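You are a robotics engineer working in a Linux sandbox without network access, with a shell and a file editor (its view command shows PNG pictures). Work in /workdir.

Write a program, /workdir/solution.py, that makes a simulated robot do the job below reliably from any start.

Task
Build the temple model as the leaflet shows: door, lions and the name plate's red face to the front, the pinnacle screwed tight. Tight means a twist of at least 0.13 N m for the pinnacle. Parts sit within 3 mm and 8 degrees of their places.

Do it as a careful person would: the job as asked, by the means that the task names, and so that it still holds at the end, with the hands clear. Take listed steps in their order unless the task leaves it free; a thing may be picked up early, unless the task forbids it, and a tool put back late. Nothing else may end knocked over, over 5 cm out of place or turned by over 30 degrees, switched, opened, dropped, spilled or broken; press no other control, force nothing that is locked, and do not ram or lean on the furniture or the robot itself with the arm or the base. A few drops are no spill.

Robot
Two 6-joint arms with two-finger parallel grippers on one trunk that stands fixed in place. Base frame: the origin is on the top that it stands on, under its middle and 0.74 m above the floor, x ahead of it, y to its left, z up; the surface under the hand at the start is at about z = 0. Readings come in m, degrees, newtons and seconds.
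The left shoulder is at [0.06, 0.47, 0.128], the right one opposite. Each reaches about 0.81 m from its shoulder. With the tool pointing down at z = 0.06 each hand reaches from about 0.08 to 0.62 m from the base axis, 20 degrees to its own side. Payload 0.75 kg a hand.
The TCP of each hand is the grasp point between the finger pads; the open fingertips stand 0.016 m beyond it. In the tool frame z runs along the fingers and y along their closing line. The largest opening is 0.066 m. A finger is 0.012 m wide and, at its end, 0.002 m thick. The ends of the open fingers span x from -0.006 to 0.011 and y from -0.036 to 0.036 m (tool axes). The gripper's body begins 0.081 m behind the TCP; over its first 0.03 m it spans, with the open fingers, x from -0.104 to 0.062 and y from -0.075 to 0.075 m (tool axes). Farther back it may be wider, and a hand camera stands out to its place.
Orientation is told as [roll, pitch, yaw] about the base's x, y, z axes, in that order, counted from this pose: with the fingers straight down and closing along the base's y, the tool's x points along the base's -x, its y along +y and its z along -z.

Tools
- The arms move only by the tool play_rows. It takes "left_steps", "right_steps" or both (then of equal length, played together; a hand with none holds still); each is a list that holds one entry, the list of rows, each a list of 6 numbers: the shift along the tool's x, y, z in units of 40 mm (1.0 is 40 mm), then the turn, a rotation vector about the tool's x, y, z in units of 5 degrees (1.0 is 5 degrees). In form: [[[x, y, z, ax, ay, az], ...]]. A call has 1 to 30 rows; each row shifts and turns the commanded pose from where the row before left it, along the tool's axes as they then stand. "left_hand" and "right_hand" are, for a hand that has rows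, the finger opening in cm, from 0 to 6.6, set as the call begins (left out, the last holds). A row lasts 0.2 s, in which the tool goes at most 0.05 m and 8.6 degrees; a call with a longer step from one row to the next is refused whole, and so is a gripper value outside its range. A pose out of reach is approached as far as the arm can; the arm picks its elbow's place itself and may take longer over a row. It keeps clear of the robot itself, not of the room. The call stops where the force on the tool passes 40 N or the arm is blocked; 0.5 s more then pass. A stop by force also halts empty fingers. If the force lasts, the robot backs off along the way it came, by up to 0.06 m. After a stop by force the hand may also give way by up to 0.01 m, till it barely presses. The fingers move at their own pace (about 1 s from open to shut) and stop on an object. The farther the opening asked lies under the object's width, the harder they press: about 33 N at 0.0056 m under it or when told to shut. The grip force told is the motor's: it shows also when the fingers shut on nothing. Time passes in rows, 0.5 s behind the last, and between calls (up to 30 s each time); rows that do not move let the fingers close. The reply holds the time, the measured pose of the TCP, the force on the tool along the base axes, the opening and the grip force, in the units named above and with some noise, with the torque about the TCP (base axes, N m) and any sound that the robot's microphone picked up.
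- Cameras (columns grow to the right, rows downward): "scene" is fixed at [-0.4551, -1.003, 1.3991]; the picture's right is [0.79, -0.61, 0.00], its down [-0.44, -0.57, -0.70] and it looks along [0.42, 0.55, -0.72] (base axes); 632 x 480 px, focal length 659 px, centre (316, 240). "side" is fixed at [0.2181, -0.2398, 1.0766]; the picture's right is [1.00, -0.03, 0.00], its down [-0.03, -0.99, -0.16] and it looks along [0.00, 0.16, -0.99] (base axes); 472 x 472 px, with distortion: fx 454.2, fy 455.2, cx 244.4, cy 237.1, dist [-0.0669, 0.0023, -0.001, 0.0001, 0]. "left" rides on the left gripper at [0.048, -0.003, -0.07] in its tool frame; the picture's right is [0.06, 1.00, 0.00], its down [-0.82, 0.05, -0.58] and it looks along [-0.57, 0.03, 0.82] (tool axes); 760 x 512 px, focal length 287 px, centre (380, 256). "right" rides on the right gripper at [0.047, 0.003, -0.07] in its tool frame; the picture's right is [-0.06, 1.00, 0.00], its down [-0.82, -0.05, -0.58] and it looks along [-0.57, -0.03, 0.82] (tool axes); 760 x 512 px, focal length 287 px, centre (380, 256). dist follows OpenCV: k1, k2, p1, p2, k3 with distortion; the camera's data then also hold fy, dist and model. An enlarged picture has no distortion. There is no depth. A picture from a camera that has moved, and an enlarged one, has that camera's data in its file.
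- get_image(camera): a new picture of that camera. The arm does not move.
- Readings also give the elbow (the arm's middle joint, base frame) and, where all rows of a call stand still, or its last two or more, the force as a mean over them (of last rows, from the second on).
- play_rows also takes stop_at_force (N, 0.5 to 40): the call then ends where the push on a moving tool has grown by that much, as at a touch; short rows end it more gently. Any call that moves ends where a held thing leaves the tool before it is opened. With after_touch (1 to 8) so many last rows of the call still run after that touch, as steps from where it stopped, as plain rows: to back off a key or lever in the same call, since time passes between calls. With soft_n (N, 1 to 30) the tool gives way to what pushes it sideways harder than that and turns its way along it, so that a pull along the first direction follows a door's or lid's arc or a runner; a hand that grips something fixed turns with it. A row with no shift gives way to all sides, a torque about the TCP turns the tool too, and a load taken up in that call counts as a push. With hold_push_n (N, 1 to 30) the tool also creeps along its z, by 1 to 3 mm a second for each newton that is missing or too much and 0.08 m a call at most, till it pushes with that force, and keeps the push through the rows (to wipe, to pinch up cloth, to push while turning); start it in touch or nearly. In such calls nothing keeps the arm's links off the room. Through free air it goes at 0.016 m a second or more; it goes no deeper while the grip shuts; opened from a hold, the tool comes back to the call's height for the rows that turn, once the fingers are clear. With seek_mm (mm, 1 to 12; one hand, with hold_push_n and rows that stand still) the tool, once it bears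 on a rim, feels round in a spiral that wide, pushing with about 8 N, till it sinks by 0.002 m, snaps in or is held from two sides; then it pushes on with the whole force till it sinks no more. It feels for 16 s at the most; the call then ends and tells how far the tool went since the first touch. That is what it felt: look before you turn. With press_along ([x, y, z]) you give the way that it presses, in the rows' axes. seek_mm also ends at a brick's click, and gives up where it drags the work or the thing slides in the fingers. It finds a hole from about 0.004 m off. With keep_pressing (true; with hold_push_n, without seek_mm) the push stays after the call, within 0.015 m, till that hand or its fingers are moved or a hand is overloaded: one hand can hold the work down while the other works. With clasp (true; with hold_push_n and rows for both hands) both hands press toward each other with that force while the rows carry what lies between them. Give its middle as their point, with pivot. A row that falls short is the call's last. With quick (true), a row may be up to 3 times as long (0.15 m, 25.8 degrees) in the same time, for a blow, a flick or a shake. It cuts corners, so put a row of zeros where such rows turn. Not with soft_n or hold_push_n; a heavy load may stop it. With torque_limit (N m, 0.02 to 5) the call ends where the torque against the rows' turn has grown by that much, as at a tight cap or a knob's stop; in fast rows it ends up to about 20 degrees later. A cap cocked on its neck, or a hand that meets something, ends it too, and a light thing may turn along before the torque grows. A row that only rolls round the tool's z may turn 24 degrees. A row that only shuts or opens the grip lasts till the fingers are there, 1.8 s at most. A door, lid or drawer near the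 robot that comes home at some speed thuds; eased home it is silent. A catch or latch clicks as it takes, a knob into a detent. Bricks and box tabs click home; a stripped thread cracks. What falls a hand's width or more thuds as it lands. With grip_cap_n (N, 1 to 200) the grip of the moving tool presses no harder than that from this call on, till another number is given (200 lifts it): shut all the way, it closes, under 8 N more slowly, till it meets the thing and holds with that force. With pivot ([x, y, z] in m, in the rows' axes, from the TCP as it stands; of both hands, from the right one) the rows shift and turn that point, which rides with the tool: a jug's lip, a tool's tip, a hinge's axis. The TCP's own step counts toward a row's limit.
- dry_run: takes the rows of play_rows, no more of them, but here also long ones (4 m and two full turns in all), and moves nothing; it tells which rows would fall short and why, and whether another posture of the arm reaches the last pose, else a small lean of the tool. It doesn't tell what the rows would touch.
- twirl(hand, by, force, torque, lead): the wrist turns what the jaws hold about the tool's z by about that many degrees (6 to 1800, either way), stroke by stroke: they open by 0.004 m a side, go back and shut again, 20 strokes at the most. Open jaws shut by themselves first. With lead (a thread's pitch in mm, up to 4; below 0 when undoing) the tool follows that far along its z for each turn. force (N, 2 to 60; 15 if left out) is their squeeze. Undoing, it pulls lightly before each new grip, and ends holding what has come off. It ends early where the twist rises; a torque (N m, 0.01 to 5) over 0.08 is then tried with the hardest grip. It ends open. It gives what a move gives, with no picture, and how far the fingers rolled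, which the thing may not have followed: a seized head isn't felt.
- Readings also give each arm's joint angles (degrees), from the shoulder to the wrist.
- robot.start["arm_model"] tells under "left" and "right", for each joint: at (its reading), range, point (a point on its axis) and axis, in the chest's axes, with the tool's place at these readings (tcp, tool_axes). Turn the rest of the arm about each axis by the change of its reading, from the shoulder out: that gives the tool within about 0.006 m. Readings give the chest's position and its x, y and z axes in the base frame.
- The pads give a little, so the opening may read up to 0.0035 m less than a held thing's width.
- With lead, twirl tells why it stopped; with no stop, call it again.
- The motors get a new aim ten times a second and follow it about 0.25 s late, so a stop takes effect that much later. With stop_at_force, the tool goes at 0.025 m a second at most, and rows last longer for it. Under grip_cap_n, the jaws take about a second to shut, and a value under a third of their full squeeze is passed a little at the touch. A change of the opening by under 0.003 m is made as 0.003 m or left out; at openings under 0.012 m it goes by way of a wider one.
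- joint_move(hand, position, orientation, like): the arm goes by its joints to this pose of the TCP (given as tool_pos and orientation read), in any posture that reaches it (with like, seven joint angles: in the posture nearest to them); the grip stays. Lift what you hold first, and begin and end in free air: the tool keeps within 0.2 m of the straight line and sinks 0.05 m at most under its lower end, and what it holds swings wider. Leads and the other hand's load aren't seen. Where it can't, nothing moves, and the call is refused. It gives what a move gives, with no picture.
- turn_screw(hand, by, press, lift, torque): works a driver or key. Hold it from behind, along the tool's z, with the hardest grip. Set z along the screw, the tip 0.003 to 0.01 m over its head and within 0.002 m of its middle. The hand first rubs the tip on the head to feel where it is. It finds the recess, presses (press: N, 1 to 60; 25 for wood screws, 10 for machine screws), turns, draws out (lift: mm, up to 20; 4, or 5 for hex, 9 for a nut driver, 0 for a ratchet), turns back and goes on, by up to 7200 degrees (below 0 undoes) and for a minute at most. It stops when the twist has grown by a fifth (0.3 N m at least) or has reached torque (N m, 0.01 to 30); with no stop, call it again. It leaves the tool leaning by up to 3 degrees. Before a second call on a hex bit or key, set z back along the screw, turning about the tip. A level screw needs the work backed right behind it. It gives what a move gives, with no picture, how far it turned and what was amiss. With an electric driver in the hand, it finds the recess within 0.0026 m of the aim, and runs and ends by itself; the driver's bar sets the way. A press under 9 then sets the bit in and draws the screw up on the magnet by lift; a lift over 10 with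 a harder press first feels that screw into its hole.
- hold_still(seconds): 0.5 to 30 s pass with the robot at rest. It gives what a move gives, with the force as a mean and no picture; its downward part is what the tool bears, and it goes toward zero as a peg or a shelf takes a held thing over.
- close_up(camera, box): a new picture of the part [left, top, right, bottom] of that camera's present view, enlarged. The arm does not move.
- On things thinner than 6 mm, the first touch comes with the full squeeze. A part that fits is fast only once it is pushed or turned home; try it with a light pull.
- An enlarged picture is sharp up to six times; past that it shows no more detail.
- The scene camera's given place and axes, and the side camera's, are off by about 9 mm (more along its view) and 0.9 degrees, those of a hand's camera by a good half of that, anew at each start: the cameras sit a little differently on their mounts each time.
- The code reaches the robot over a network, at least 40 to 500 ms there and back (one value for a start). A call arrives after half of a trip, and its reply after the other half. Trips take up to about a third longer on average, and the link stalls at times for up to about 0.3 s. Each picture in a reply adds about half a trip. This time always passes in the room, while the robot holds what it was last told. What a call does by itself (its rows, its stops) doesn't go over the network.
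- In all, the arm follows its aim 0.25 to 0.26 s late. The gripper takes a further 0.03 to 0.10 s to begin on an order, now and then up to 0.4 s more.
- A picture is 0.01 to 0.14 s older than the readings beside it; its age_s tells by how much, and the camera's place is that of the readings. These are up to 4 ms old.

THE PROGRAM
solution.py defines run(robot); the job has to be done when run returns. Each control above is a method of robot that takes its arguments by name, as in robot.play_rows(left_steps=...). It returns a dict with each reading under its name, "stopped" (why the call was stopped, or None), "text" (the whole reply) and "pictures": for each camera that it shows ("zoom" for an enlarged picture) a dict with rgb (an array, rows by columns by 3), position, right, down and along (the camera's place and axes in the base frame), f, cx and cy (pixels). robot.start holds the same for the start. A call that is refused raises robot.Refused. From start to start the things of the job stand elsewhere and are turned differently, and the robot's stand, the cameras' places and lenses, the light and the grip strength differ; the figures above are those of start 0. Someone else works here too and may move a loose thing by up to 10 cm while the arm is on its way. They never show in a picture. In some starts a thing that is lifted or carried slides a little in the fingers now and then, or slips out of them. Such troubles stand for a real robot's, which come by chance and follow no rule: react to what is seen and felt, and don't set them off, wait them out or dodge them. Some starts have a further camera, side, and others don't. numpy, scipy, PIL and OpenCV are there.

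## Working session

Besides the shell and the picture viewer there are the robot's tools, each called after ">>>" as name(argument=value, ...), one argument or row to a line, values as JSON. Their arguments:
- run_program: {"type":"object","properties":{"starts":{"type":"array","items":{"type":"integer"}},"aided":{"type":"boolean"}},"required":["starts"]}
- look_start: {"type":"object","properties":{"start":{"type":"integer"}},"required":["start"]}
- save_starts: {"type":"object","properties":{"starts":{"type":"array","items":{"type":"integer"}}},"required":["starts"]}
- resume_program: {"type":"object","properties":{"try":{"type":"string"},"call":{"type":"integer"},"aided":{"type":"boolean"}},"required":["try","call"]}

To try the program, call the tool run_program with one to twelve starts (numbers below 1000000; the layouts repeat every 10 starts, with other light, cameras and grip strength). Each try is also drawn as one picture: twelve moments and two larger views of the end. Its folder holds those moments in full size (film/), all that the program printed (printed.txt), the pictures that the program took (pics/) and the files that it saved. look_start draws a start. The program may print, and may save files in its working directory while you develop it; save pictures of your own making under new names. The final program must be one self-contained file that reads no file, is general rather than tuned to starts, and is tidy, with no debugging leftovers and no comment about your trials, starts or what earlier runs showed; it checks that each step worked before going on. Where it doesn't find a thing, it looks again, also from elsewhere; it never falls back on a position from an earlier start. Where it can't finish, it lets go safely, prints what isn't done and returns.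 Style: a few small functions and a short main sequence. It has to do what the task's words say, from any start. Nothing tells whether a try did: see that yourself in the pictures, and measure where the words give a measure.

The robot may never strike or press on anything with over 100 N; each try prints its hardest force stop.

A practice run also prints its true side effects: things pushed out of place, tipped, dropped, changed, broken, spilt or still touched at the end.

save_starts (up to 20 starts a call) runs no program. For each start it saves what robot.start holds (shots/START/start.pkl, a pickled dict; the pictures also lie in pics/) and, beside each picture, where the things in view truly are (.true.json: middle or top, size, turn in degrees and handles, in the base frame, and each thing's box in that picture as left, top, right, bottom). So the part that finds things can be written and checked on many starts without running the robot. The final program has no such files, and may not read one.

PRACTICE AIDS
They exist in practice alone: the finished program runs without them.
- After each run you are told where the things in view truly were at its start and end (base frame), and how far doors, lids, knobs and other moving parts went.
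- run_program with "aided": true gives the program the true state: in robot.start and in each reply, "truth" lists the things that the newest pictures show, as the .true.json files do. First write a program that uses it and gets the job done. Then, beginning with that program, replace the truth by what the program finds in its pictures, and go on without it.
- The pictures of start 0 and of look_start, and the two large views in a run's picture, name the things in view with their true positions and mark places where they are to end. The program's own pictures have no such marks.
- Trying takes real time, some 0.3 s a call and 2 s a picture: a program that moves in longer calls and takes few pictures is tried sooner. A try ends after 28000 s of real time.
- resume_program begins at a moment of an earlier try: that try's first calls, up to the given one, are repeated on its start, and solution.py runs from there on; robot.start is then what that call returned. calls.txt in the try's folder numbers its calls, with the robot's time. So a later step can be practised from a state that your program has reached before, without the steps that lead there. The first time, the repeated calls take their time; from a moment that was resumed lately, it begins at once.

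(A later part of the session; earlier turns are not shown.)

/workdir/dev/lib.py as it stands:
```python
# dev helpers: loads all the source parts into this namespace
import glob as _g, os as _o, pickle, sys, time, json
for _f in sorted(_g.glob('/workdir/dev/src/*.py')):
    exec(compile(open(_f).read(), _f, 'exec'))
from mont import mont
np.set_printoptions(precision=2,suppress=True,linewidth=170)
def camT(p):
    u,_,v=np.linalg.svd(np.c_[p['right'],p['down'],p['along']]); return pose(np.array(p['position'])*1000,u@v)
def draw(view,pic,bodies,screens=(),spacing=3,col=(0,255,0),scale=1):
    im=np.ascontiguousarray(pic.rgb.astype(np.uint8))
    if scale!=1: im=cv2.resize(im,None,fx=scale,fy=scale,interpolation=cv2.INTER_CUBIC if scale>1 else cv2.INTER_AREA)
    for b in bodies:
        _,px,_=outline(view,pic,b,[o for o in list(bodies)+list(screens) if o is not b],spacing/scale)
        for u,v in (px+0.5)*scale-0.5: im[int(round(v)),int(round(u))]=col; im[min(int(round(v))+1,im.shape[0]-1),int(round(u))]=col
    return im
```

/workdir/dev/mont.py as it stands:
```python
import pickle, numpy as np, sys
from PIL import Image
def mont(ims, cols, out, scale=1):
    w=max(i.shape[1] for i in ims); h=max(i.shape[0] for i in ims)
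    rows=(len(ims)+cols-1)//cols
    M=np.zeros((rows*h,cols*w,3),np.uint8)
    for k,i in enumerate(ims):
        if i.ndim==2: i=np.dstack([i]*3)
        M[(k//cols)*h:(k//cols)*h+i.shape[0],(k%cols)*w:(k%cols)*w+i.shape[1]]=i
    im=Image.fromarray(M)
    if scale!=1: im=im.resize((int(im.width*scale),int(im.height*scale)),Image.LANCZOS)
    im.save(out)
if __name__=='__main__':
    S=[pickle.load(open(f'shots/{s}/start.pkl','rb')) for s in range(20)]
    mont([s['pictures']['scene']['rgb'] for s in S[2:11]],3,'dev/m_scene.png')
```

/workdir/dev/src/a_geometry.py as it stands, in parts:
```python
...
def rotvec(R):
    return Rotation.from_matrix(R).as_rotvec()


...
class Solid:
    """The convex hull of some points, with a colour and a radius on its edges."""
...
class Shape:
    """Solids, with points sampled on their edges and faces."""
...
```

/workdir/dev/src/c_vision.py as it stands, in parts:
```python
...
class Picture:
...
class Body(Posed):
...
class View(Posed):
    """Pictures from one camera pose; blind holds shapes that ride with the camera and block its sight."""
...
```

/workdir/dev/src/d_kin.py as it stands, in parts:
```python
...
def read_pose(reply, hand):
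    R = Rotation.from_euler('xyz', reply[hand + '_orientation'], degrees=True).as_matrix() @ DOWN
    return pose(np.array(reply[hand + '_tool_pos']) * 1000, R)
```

View /workdir/dev/m.png

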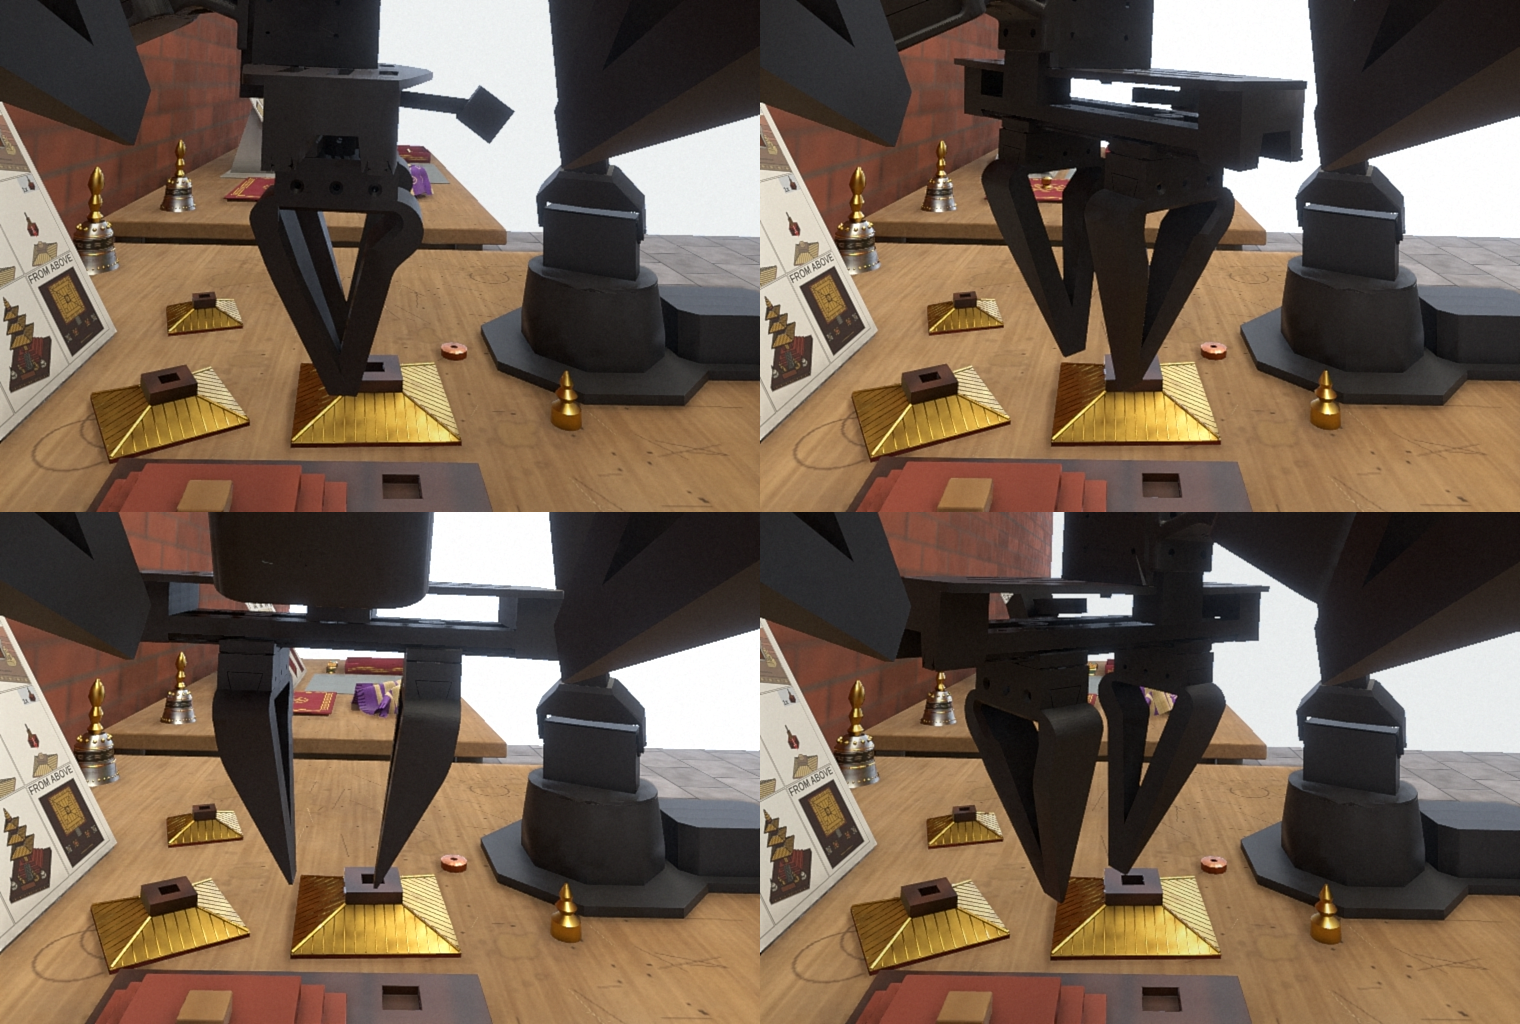

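```bash
cd /workdir/dev; export OMP_NUM_THREADS=1 OPENBLAS_NUM_THREADS=1; cat > a1.py <<'E'
from lib import *
from scipy.optimize import least_squares
def tips(p,w):
    S=[]
    for s in(-1,1):
        pts=[(p['x0']+sx*p['a'],s*(w/2+y),p['zt']) for sx in(-1,1) for y in(0,p['t'])]+[(p['x1']+sx*p['b'],s*(w/2+y),-14) for sx in(-1,1) for y in(p['i'],p['o'])]
        S.append(Solid(pts))
    sh=Shape(S); sh.edges=sh.edges[sh.edges[:,2]>-13]; return sh
p=dict(x0=2.5,x1=2.5,a=5.2,b=16.5,t=1.2,i=2,o=19,zt=16)
V=[]
for s in range(20):
    st=pickle.load(open(f'../shots/{s}/start.pkl','rb'))
    for h in('left','right'):
        d=st['pictures'][h]; Mt=inv(read_pose(st,h))@camT(d)
        v=View([Picture(d)],Mt.copy(),[4,4,4,.4,.4,.4]); v.M=Mt; v.w=st[h+'_width']*1000; v.h=h; V.append(v)
for h in('left','right'):
    A=np.array([np.r_[v.M[:3,3],rotvec(v.M[:3,:3])/DEG] for v in V if v.h==h]); print(h,A.mean(0),A.std(0))
st,L=pickle.load(open('../runs/009_start1/log.pkl','rb'))
ims=[]
for h in('left','right'):
  for l in L:
    if l['name']=='fingers' and l['hand']==h and l['r'][h+'_width']>0.01:
        Mt=inv(read_pose(l['r'],h))@camT(l['pic']); v=View([Picture(l['pic'])],Mt.copy(),[4,4,4,.4,.4,.4]); b=Body(tips(p,l['r'][h+'_width']*1000),np.eye(4))
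        fit([v],[b],reaches=(8,8,6,6,4,4,3,2,2,1,1,.5)); print(h,l['r'][h+'_width'],gap(v.T,Mt)/[1,1,1,DEG,DEG,DEG],round(b.match,2)); ims.append(draw(v,v.pictures[0],[b])[150:350,180:580])
G=[]
for v in V:
    b=Body(tips(p,v.w),np.eye(4)); fit([v],[b],reaches=(8,8,6,6,4,4,3,2,2,1,1,.5)); G.append(np.r_[gap(v.T,v.M)/[1,1,1,DEG,DEG,DEG],b.match])
    if len(ims)<16: ims.append(draw(v,v.pictures[0],[b])[150:350,180:580])
G=np.array(G); print(G[:,6]); g=G[G[:,6]>np.median(G[:,6])*0.8]; print(g.mean(0),g.std(0))
mont(ims,4,'m.png')
E
python3 a1.py
```

```text
left [ 47.78  -2.65 -70.19 -28.07 -26.45  83.62] [0.3  0.13 0.22 0.06 0.06 0.07]
right [ 47.49   3.69 -71.12 -26.86 -28.52  90.2 ] [0.12 0.13 0.19 0.07 0.07 0.07]
left 0.066 [-0.25  0.06  4.5   0.21  0.09 -0.35] 0.28
left 0.05 [-0.56  0.14  3.09  0.03 -0.01 -0.03] 0.3
left 0.035 [-0.63  0.17  2.82  0.45 -0.13 -0.36] 0.38
left 0.02 [-2.66  0.21 13.04  0.27 -0.06 -0.33] 0.33
right 0.066 [-2.67  0.53  2.82 -0.06  0.04  0.1 ] 0.3
right 0.05 [-2.97  0.55  6.24 -0.02  0.03  0.02] 0.27
right 0.035 [-3.62  0.42  8.09 -0.05  0.02  0.06] 0.24
right 0.02 [-5.3   0.34 12.01 -0.11 -0.04  0.06] 0.24
[0.35 0.36 0.38 0.32 0.34 0.37 0.38 0.37 0.29 0.33 0.31 0.47 0.3  0.34 0.35 0.32 0.28 0.36 0.33 0.39 0.35 0.48 0.13 0.3  0.35 0.34 0.28 0.39 0.37 0.29 0.33 0.43 0.38
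 0.33 0.26 0.4  0.3  0.4  0.4  0.27]
[-1.21  0.05  3.07 -0.05  0.06  0.09  0.35] [2.82 2.06 4.47 0.28 0.05 0.43 0.05]
```

View /workdir/dev/m.png

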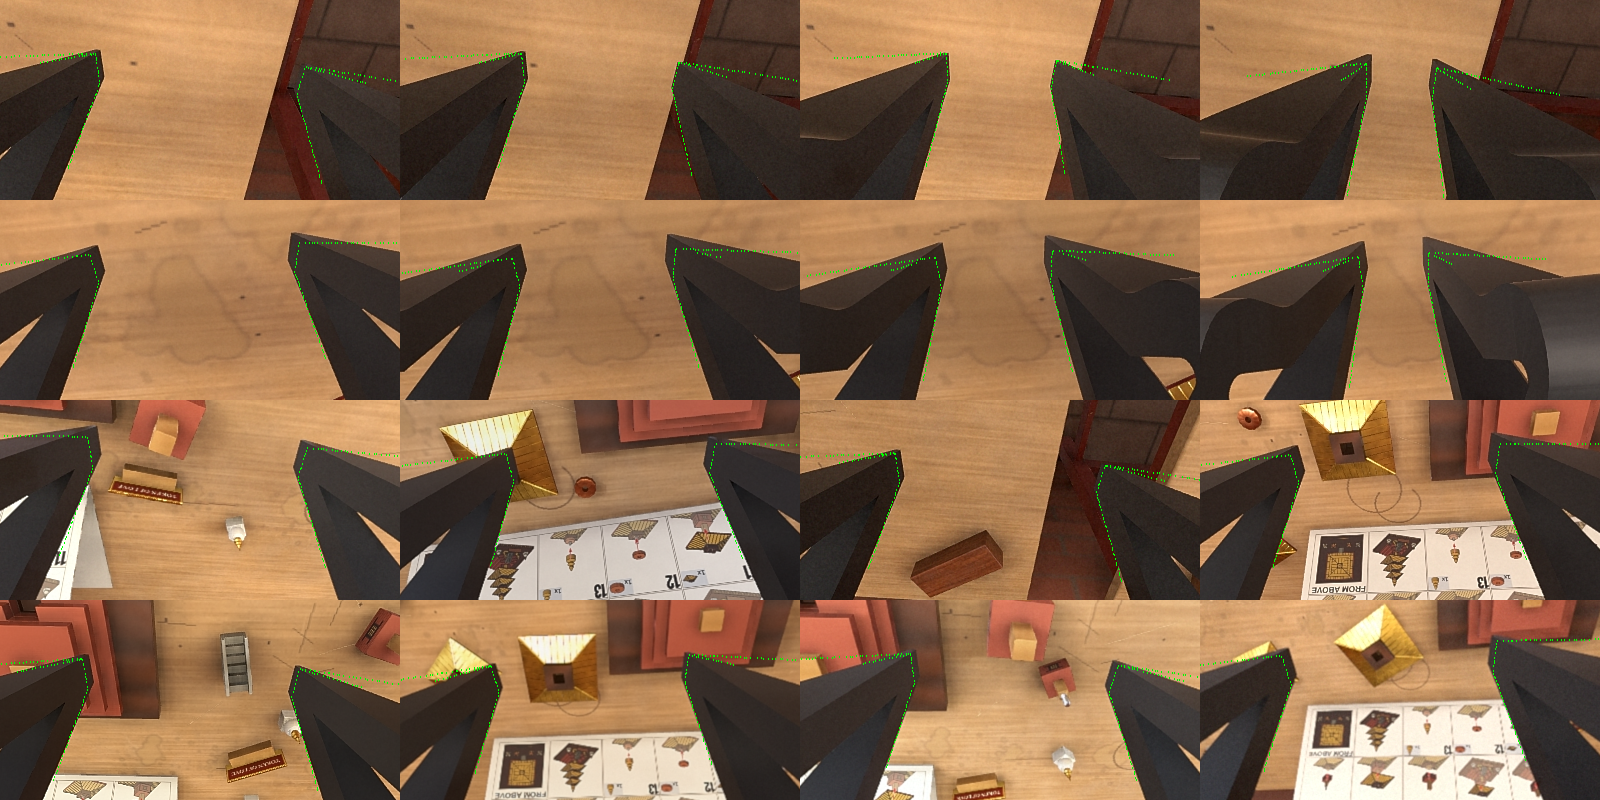

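```bash
cd /workdir; ls; ls dev dev/src runs; wc -l dev/*.py dev/src/*.py; cat dev/src/a_geometry.py
```

```text
dev
pics
runs
shots
solution.py
start0
dev:
__pycache__
a1.py
kin.py
lib.py
m.png
m2.png
m_scene.png
measure.py
mont.py
o1.txt
o2.txt
params.json
plot.py
pmodels.py
src
survey.py

dev/src:
a_geometry.py
c_vision.py
d_kin.py

runs:
002_start1
003_start1
004_start1
005_start1
006_start1
007_start1
008_start1
009_start1
010_start3
010_start5
   30 dev/a1.py
   30 dev/kin.py
   15 dev/lib.py
   76 dev/measure.py
   15 dev/mont.py
   21 dev/plot.py
   69 dev/pmodels.py
   16 dev/survey.py
  162 dev/src/a_geometry.py
  141 dev/src/c_vision.py
   69 dev/src/d_kin.py
  644 total
import itertools

import cv2
import numpy as np
from scipy.spatial import ConvexHull
from scipy.spatial.transform import Rotation

# ---------------------------------------------------------------- poses (mm, radians)

DEG = np.pi / 180
UP = np.array([0.0, 0, 1])
inv, norm = np.linalg.inv, np.linalg.norm


def rot(vector):
    return cv2.Rodrigues(np.asarray(vector, float))[0]


def rotvec(R):
    return Rotation.from_matrix(R).as_rotvec()


def pose(p=(0, 0, 0), R=np.eye(3)):
    T = np.eye(4)
    T[:3, :3], T[:3, 3] = R, p
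    return T


def flat(x, y, z=0.0, yaw=0.0):
    return pose((x, y, z), rot(UP * yaw))


def apply(T, points):
    return np.asarray(points, float) @ T[:3, :3].T + T[:3, 3]


def nudged(T, twist):
    """T shifted and turned about its own origin, along the room's axes."""
    return pose(T[:3, 3] + twist[:3], rot(twist[3:]) @ T[:3, :3])


def gap(A, B):
    """The twist that takes B to A."""
    return np.r_[A[:3, 3] - B[:3, 3], rotvec(A[:3, :3] @ B[:3, :3].T)]


def lifted(T, height):
    return pose(UP * height) @ T


def yaw_of(T):
    return np.arctan2(T[1, 0] - T[0, 1], T[0, 0] + T[1, 1])


def unit(v):
    return v / (norm(v, axis=-1, keepdims=True) + 1e-12)


def spread(n):
    """n numbers in [0, 1), of which those under any bound are evenly spaced."""
    return (np.arange(n) * 0.6180339887) % 1


# ---------------------------------------------------------------- shapes made of convex solids

class Solid:
    """The convex hull of some points, with a colour and a radius on its edges."""

    def __init__(self, points, colour=None, radius=0.0):
        self.hull = ConvexHull(np.asarray(points, float))
        self.colour, self.radius = colour, radius
        self.points = self.hull.points[self.hull.vertices]
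        self.planes = np.unique(self.hull.equations.round(5), axis=0)
        self.middle = self.points.mean(0)
        self.reach = norm(self.points - self.middle, axis=1).max()

    def depth(self, points):
        """How far points lie inside (below 0: outside)."""
        return -(points @ self.planes[:, :3].T + self.planes[:, 3]).max(1)

    def hides(self, eye, points):
        ray = points - eye
        length = norm(ray, axis=1)
        near = norm(np.cross(ray, self.middle - eye), axis=1) < self.reach * length
        start = self.planes[:, :3] @ eye + self.planes[:, 3] + 0.02
        slope = ray[near] @ self.planes[:, :3].T + 1e-12
        cut = -start / slope
        enter = np.where(slope < 0, cut, 0).max(1, initial=0)
        leave = np.where(slope > 0, cut, 1).min(1, initial=1)
        near[near] = enter < leave
        return near

    def edge_samples(self):
        """Rows of: point, direction, the two face normals, length, radius."""
        hull, rows = self.hull, []
        for face, corner in itertools.product(range(len(hull.simplices)), range(3)):
            other = hull.neighbors[face, corner]
            n1, n2 = hull.equations[face, :3], hull.equations[other, :3]
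            a, b = hull.points[np.delete(hull.simplices[face], corner)]
            length = norm(b - a)
            if other > face and n1 @ n2 < 0.9999 and length > 0.3:
                n = int(length / 0.6) + 1
                along = a + np.outer((np.arange(n) + 0.5) / n, b - a)
                rest = np.r_[(b - a) / length, n1, n2, length / n, self.radius]
                rows.append(np.c_[along, np.tile(rest, (n, 1))])
        return np.vstack(rows)

    def face_samples(self, pitch):
        """Rows of: point, normal, area, colour."""
        corners = self.hull.points[self.hull.simplices]
        area = norm(np.cross(corners[:, 1] - corners[:, 0], corners[:, 2] - corners[:, 0]), axis=1) / 2
        n = int(area.sum() / pitch ** 2) + 1
        face = np.searchsorted(np.cumsum(area), (np.arange(n) + 0.5) / n * area.sum())
        u, v = np.sqrt((np.arange(n) * 0.7548776662) % 1), (np.arange(n) * 0.5698402910) % 1
        points = np.einsum('nk,nkd->nd', np.c_[1 - u, u * v, u * (1 - v)], corners[face])
        colour = -1 if self.colour is None else self.colour
        return np.c_[points, self.hull.equations[face, :3], np.full(n, area.sum() / n), np.full(n, colour)]


def box(x, y, z, colour=None, radius=0.0):
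    """x, y, z are (from, to); a single number is a width about the axis."""
    x, y = [(-s / 2, s / 2) if np.isscalar(s) else s for s in (x, y)]
    return Solid(list(itertools.product(x, y, z)), colour, radius)


def lathe(profile, colour=None, sides=32, at=(0, 0), phase=0.0):
    """A convex profile of (radius, height) turned about an upright axis."""
    turn = (np.arange(sides) + phase) * 2 * np.pi / sides
    return Solid([(at[0] + r * np.cos(a), at[1] + r * np.sin(a), z) for r, z in profile for a in turn], colour)


def ball(middle, radii, colour):
    ring = [(np.cos(a), np.sin(a)) for a in np.linspace(-82, 82, 10) * DEG]
    return Solid(lathe(ring, sides=18).points * radii + middle, colour)


def turned(solid, yaw):
    return Solid(apply(flat(0, 0, 0, yaw), solid.points), solid.colour, solid.radius)


class Shape:
    """Solids, with points sampled on their edges and faces."""

    def __init__(self, solids):
        self.solids = solids
        self.points = np.vstack([s.points for s in solids])
        low, high = self.points.min(0), self.points.max(0)
        self.middle, self.size = (low + high) / 2, high - low
        self.reach = norm(self.points - self.middle, axis=1).max()
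        edges = np.vstack([s.edge_samples() for s in solids])
        self.edges = edges[self.depth(edges[:, :3]) < 0.02]
        faces = np.vstack([s.face_samples(self.reach / 30) for s in solids])
        self.faces = faces[(self.depth(faces[:, :3] + 0.02 * faces[:, 3:6]) < 0) & (faces[:, 7] >= 0)]

    def depth(self, points):
        return np.max([s.depth(points) for s in self.solids], axis=0)

    def hides(self, eye, points):
        hidden = np.zeros(len(points), bool)
        for solid in self.solids:
            hidden[~hidden] = solid.hides(eye, points[~hidden])
        return hidden
```

```bash
cd /workdir; cat dev/src/c_vision.py; cat dev/src/d_kin.py; cat dev/lib.py
```

```text
# ---------------------------------------------------------------- pictures and fitting

class Picture:
    def __init__(self, data):
        self.rgb = np.asarray(data['rgb'], np.float32)
        self.f, self.centre = data['f'], np.array([data['cx'], data['cy']]) - 0.5
        self.size = np.array(self.rgb.shape[1::-1])

    def project(self, points):
        """Pixels of points given in the camera's frame."""
        return points[..., :2] / np.maximum(points[..., 2:], 1) * self.f + self.centre

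    def holds(self, pixels, margin=3):
        return ((pixels > margin) & (pixels < self.size - 1 - margin)).all(-1)


class Posed:
    """Something with a pose T in the room; doubt is its spread (mm and degrees), None if it is known."""

    def __init__(self, T, doubt=None):
        self.T, self.doubt = T, doubt


class Body(Posed):
    def __init__(self, shape, T, doubt=None):
        super().__init__(T, doubt)
        self.shape = shape

    @property
    def middle(self):
        return apply(self.T, self.shape.middle)


class View(Posed):
    """Pictures from one camera pose; blind holds shapes that ride with the camera and block its sight."""

    def __init__(self, pictures, T, doubt=None, blind=()):
        super().__init__(T, doubt)
        self.pictures, self.blind = pictures, blind


def in_sight(view, picture, points, bodies):
    """Which points of the room show in the picture."""
    local = apply(inv(view.T), points)
    seen = (local[:, 2] > 10) & picture.holds(picture.project(local))
    for shape, T in [(b.shape, b.T) for b in bodies] + [(b.shape, view.T @ b.T) for b in view.blind]:
        back = inv(T)
        seen[seen] = ~shape.hides(apply(back, view.T[:3, 3]), apply(back, points[seen]))
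    return seen


def outline(view, picture, body, others, spacing):
    """Points on the body's visible edges: places in the room, pixels, and normals in the picture."""
    rows = body.shape.edges
    eye = apply(inv(body.T), view.T[:3, 3])
    distance = norm(eye - rows[:, :3], axis=1)
    sight = (eye - rows[:, :3]) / distance[:, None]
    face1, face2 = (sight * rows[:, 6:9]).sum(1), (sight * rows[:, 9:12]).sum(1)
    crease = ((rows[:, 6:9] * rows[:, 9:12]).sum(1) < 0.8) & (np.minimum(face1, face2) > 0.08)
    rim = face1 * face2 < 0
    length = rows[:, 12] * np.sqrt(1.001 - (sight * rows[:, 3:6]).sum(1) ** 2) * picture.f / distance
    keep = (crease | rim) & (spread(len(rows)) < length / spacing)
    keep[keep] = in_sight(view, picture, apply(body.T, rows[keep, :3]), [body] + others)
    rows, sight, rim = rows[keep], sight[keep], rim[keep]
    both = rows[:, 6:9] + rows[:, 9:12]
    outward = np.cross(sight, rows[:, 3:6])
    outward = unit(np.where(rim[:, None], outward * np.sign((outward * both).sum(1))[:, None], both))
    points = apply(body.T, rows[:, :3] + rows[:, 13:14] * (outward - both))
    local = apply(inv(view.T), points)
    pixels = picture.project(local)
    along = unit(picture.project(local + 0.1 * rows[:, 3:6] @ body.T[:3, :3].T @ view.T[:3, :3]) - pixels)
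    return points, pixels, along[:, ::-1] * (1, -1)


def edge_offsets(picture, pixels, normals, reach):
    """How far along each normal the picture's edge lies (pixels), and how clear it is (0 to 1)."""
    step = max(0.7, reach / 10)
    count = int(reach / step) + 2
    offsets = np.arange(-count, count + 1) * step
    line = pixels[:, None] + normals[:, None] * offsets[:, None]
    aside = normals[:, None, ::-1] * (1, -1)
    profile = np.mean([cv2.remap(picture.rgb, (line + k * aside).astype(np.float32), None, cv2.INTER_LINEAR,
                                 borderMode=cv2.BORDER_REPLICATE) for k in (-3, -1.5, 0, 1.5, 3)], axis=0)
    slope = norm(profile[:, 2:] - profile[:, :-2], axis=2) / (profile[:, 1:-1].mean(2) + 60)
    before, here, after = slope[:, :-2], slope[:, 1:-1], slope[:, 2:]
    peak = (here >= before) & (here > after)
    clear = here ** 2 / (here ** 2 + 0.09 ** 2)
    merit = peak * clear * here ** 0.3 * np.exp(-(offsets[2:-2] / reach) ** 2 * 1.5)
    best = np.arange(len(pixels)), merit.argmax(1)
    fine = (after - before)[best] / (4 * here - 2 * before - 2 * after + 1e-9)[best]
    return offsets[2:-2][best[1]] + np.clip(fine, -0.5, 0.5) * step, (peak * clear)[best]


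def edge_terms(view, picture, body, others, reach_mm):
    """Linear equations on the body's shift and turn about the room's origin, from one picture."""
    scale = picture.f / norm(body.middle - view.T[:3, 3])
    spacing = np.clip(body.shape.reach * scale / 40, 3, 7)
    points, pixels, normals = outline(view, picture, body, others, spacing)
    if len(points) < 5:
        return np.zeros((0, 6)), np.zeros(0), np.zeros(0), np.zeros(0)
    reach = max(2.0, reach_mm * scale)
    offsets, clear = edge_offsets(picture, pixels, normals, reach)
    local = apply(inv(view.T), points)
    pull = np.c_[normals, -(normals * local[:, :2]).sum(1) / local[:, 2]] * (picture.f / local[:, 2:])
    pull = pull @ view.T[:3, :3].T
    noise = np.hypot(0.8, 0.2 * scale)
    weight = clear / (1 + (offsets / (0.3 * reach)) ** 2) ** 2 / noise ** 2
    found = clear * (np.abs(offsets) < max(1.0, 0.3 * scale))
    return np.c_[pull, np.cross(points, pull)], offsets, weight, found


def fit(views, bodies, screens=(), reaches=(3, 3, 2, 2, 1.2, 1.2, 0.7, 0.7, 0.5)):
    """Moves the doubtful views and bodies till the models' edges lie on the pictures' edges.

    Screens only block the sight. Each body gets a match: the share of its edges that were found."""
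    free = [thing for thing in list(views) + list(bodies) if thing.doubt is not None]
    first = [thing.T.copy() for thing in free]
    prior = np.concatenate([np.asarray(t.doubt) * (1, 1, 1, DEG, DEG, DEG) for t in free] + [[]]) ** -2.0
    for reach in reaches:
        H = np.diag(prior)
        g = prior * np.concatenate([gap(T, thing.T) for T, thing in zip(first, free)] + [[]])
        for body in bodies:
            hits, others = [np.zeros(0)], [b for b in list(bodies) + list(screens) if b is not body]
            for view, picture in [(v, p) for v in views for p in v.pictures]:
                rows, offsets, weight, found = edge_terms(view, picture, body, others, reach)
                J = np.zeros((len(rows), len(g)))
                for k, thing in enumerate(free):
                    if thing is body or thing is view:
                        about = np.c_[rows[:, :3], rows[:, 3:] - np.cross(thing.T[:3, 3], rows[:, :3])]
                        J[:, 6 * k:6 * k + 6] = about if thing is body else -about
                H += J.T @ (J * weight[:, None])
                g += J.T @ (offsets * weight)
                hits.append(found)
            hits = np.concatenate(hits)
            body.match, body.samples = hits.sum() / (len(hits) + 5), len(hits)
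        covariance = inv(H)
        for k, thing in enumerate(free):
            thing.T = nudged(thing.T, 1.3 * (covariance @ g)[6 * k:6 * k + 6])
            thing.spread = np.sqrt(np.diag(covariance))[6 * k:6 * k + 6]


# ---------------------------------------------------------------- kinematics

DOWN = np.diag([-1.0, 1, -1])
MOVING = [0, 1, 3, 4, 5, 6]


class Chain:
    """One arm's geometry; the left arm's angles are mirrored so that both share the formulas."""

    def __init__(self, start, hand):
        model = start['arm_model'][hand]
        points = np.array(model['point'])[MOVING] * 1000
        self.sign = np.where(np.arange(6) % 3 == 0, model['axis'][0][2], 1.0)
        self.sign[5] = self.sign[0]
        self.limits = np.sort(np.array(model['range'])[MOVING] * self.sign[:, None] * DEG)
        self.shoulder = np.array(start['chest position']) * 1000 + points[1]
        upper = points[2] - points[1]
        self.upper, self.fore = norm(upper), norm(points[4] - points[2])
        self.tool = norm(np.array(model['tcp']) * 1000 - points[4])
        out = upper @ np.cross(model['axis'][1], UP)
        self.bend = np.arctan2(out, upper[2]) - model['at'][1] * DEG

    def frames(self, q):
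        """Points on the six axes, the axes, and the tool's pose."""
        R, p, points, axes = np.eye(3), self.shoulder, [], []
        upper = self.upper * np.array([np.sin(self.bend), 0, np.cos(self.bend)])
        links = (0 * UP, upper, 0 * UP, self.fore * UP, 0 * UP, self.tool * UP)
        for angle, axis, link in zip(q, np.eye(3)[[2, 1, 1, 2, 1, 2]], links):
            points.append(p)
            axes.append(R @ axis)
            R = R @ rot(axis * angle)
            p = p + R @ link
        return np.array(points), np.array(axes), pose(p, R)

    def forward(self, q):
        return self.frames(q)[2]

    def jacobian(self, q):
        points, axes, T = self.frames(q)
        return np.c_[np.cross(axes, T[:3, 3] - points), axes].T

    def inverse(self, T, slack=1.0):
        """Joint angles with the elbow up, or None if the pose needs more than this share of the reach."""
        x, y, z = T[:3, 3] - self.tool * T[:3, 2] - self.shoulder
        span = np.sqrt(x * x + y * y + z * z)
        if not 100 < span < (self.upper + self.fore) * slack:
            return None
        lean = np.arctan2(np.hypot(x, y), z)
        upper = lean - np.arccos((span ** 2 + self.upper ** 2 - self.fore ** 2) / (2 * span * self.upper))
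        fore = lean + np.arccos((span ** 2 + self.fore ** 2 - self.upper ** 2) / (2 * span * self.fore))
        waist = np.arctan2(y, x)
        R = (rot(UP * waist) @ rot([0, fore, 0])).T @ T[:3, :3]
        s = 1 if R[0, 2] > -0.3 * abs(R[1, 2]) else -1
        return np.array([waist, upper - self.bend, fore - upper + self.bend, np.arctan2(s * R[1, 2], s * R[0, 2]),
                         s * np.arccos(np.clip(R[2, 2], -1, 1)), np.arctan2(s * R[2, 1], -s * R[2, 0])])

    def leverage(self, q):
        """Gravity's lever on each joint (m), for weights at the elbow, the wrist and the tool."""
        points, axes, T = self.frames(q)
        weights = np.array([points[2], points[4], T[:3, 3]])
        lever = np.einsum('jwk,jk->jw', np.cross(weights[None] - points[:, None], -UP), axes) / 1000
        return lever * (np.arange(6)[:, None] < (2, 4, 6))


def read_pose(reply, hand):
    R = Rotation.from_euler('xyz', reply[hand + '_orientation'], degrees=True).as_matrix() @ DOWN
    return pose(np.array(reply[hand + '_tool_pos']) * 1000, R)
# dev helpers: loads all the source parts into this namespace
import glob as _g, os as _o, pickle, sys, time, json
for _f in sorted(_g.glob('/workdir/dev/src/*.py')):
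    exec(compile(open(_f).read(), _f, 'exec'))
from mont import mont
np.set_printoptions(precision=2,suppress=True,linewidth=170)
def camT(p):
    u,_,v=np.linalg.svd(np.c_[p['right'],p['down'],p['along']]); return pose(np.array(p['position'])*1000,u@v)
def draw(view,pic,bodies,screens=(),spacing=3,col=(0,255,0),scale=1):
    im=np.ascontiguousarray(pic.rgb.astype(np.uint8))
    if scale!=1: im=cv2.resize(im,None,fx=scale,fy=scale,interpolation=cv2.INTER_CUBIC if scale>1 else cv2.INTER_AREA)
    for b in bodies:
        _,px,_=outline(view,pic,b,[o for o in list(bodies)+list(screens) if o is not b],spacing/scale)
        for u,v in (px+0.5)*scale-0.5: im[int(round(v)),int(round(u))]=col; im[min(int(round(v))+1,im.shape[0]-1),int(round(u))]=col
    return im
```

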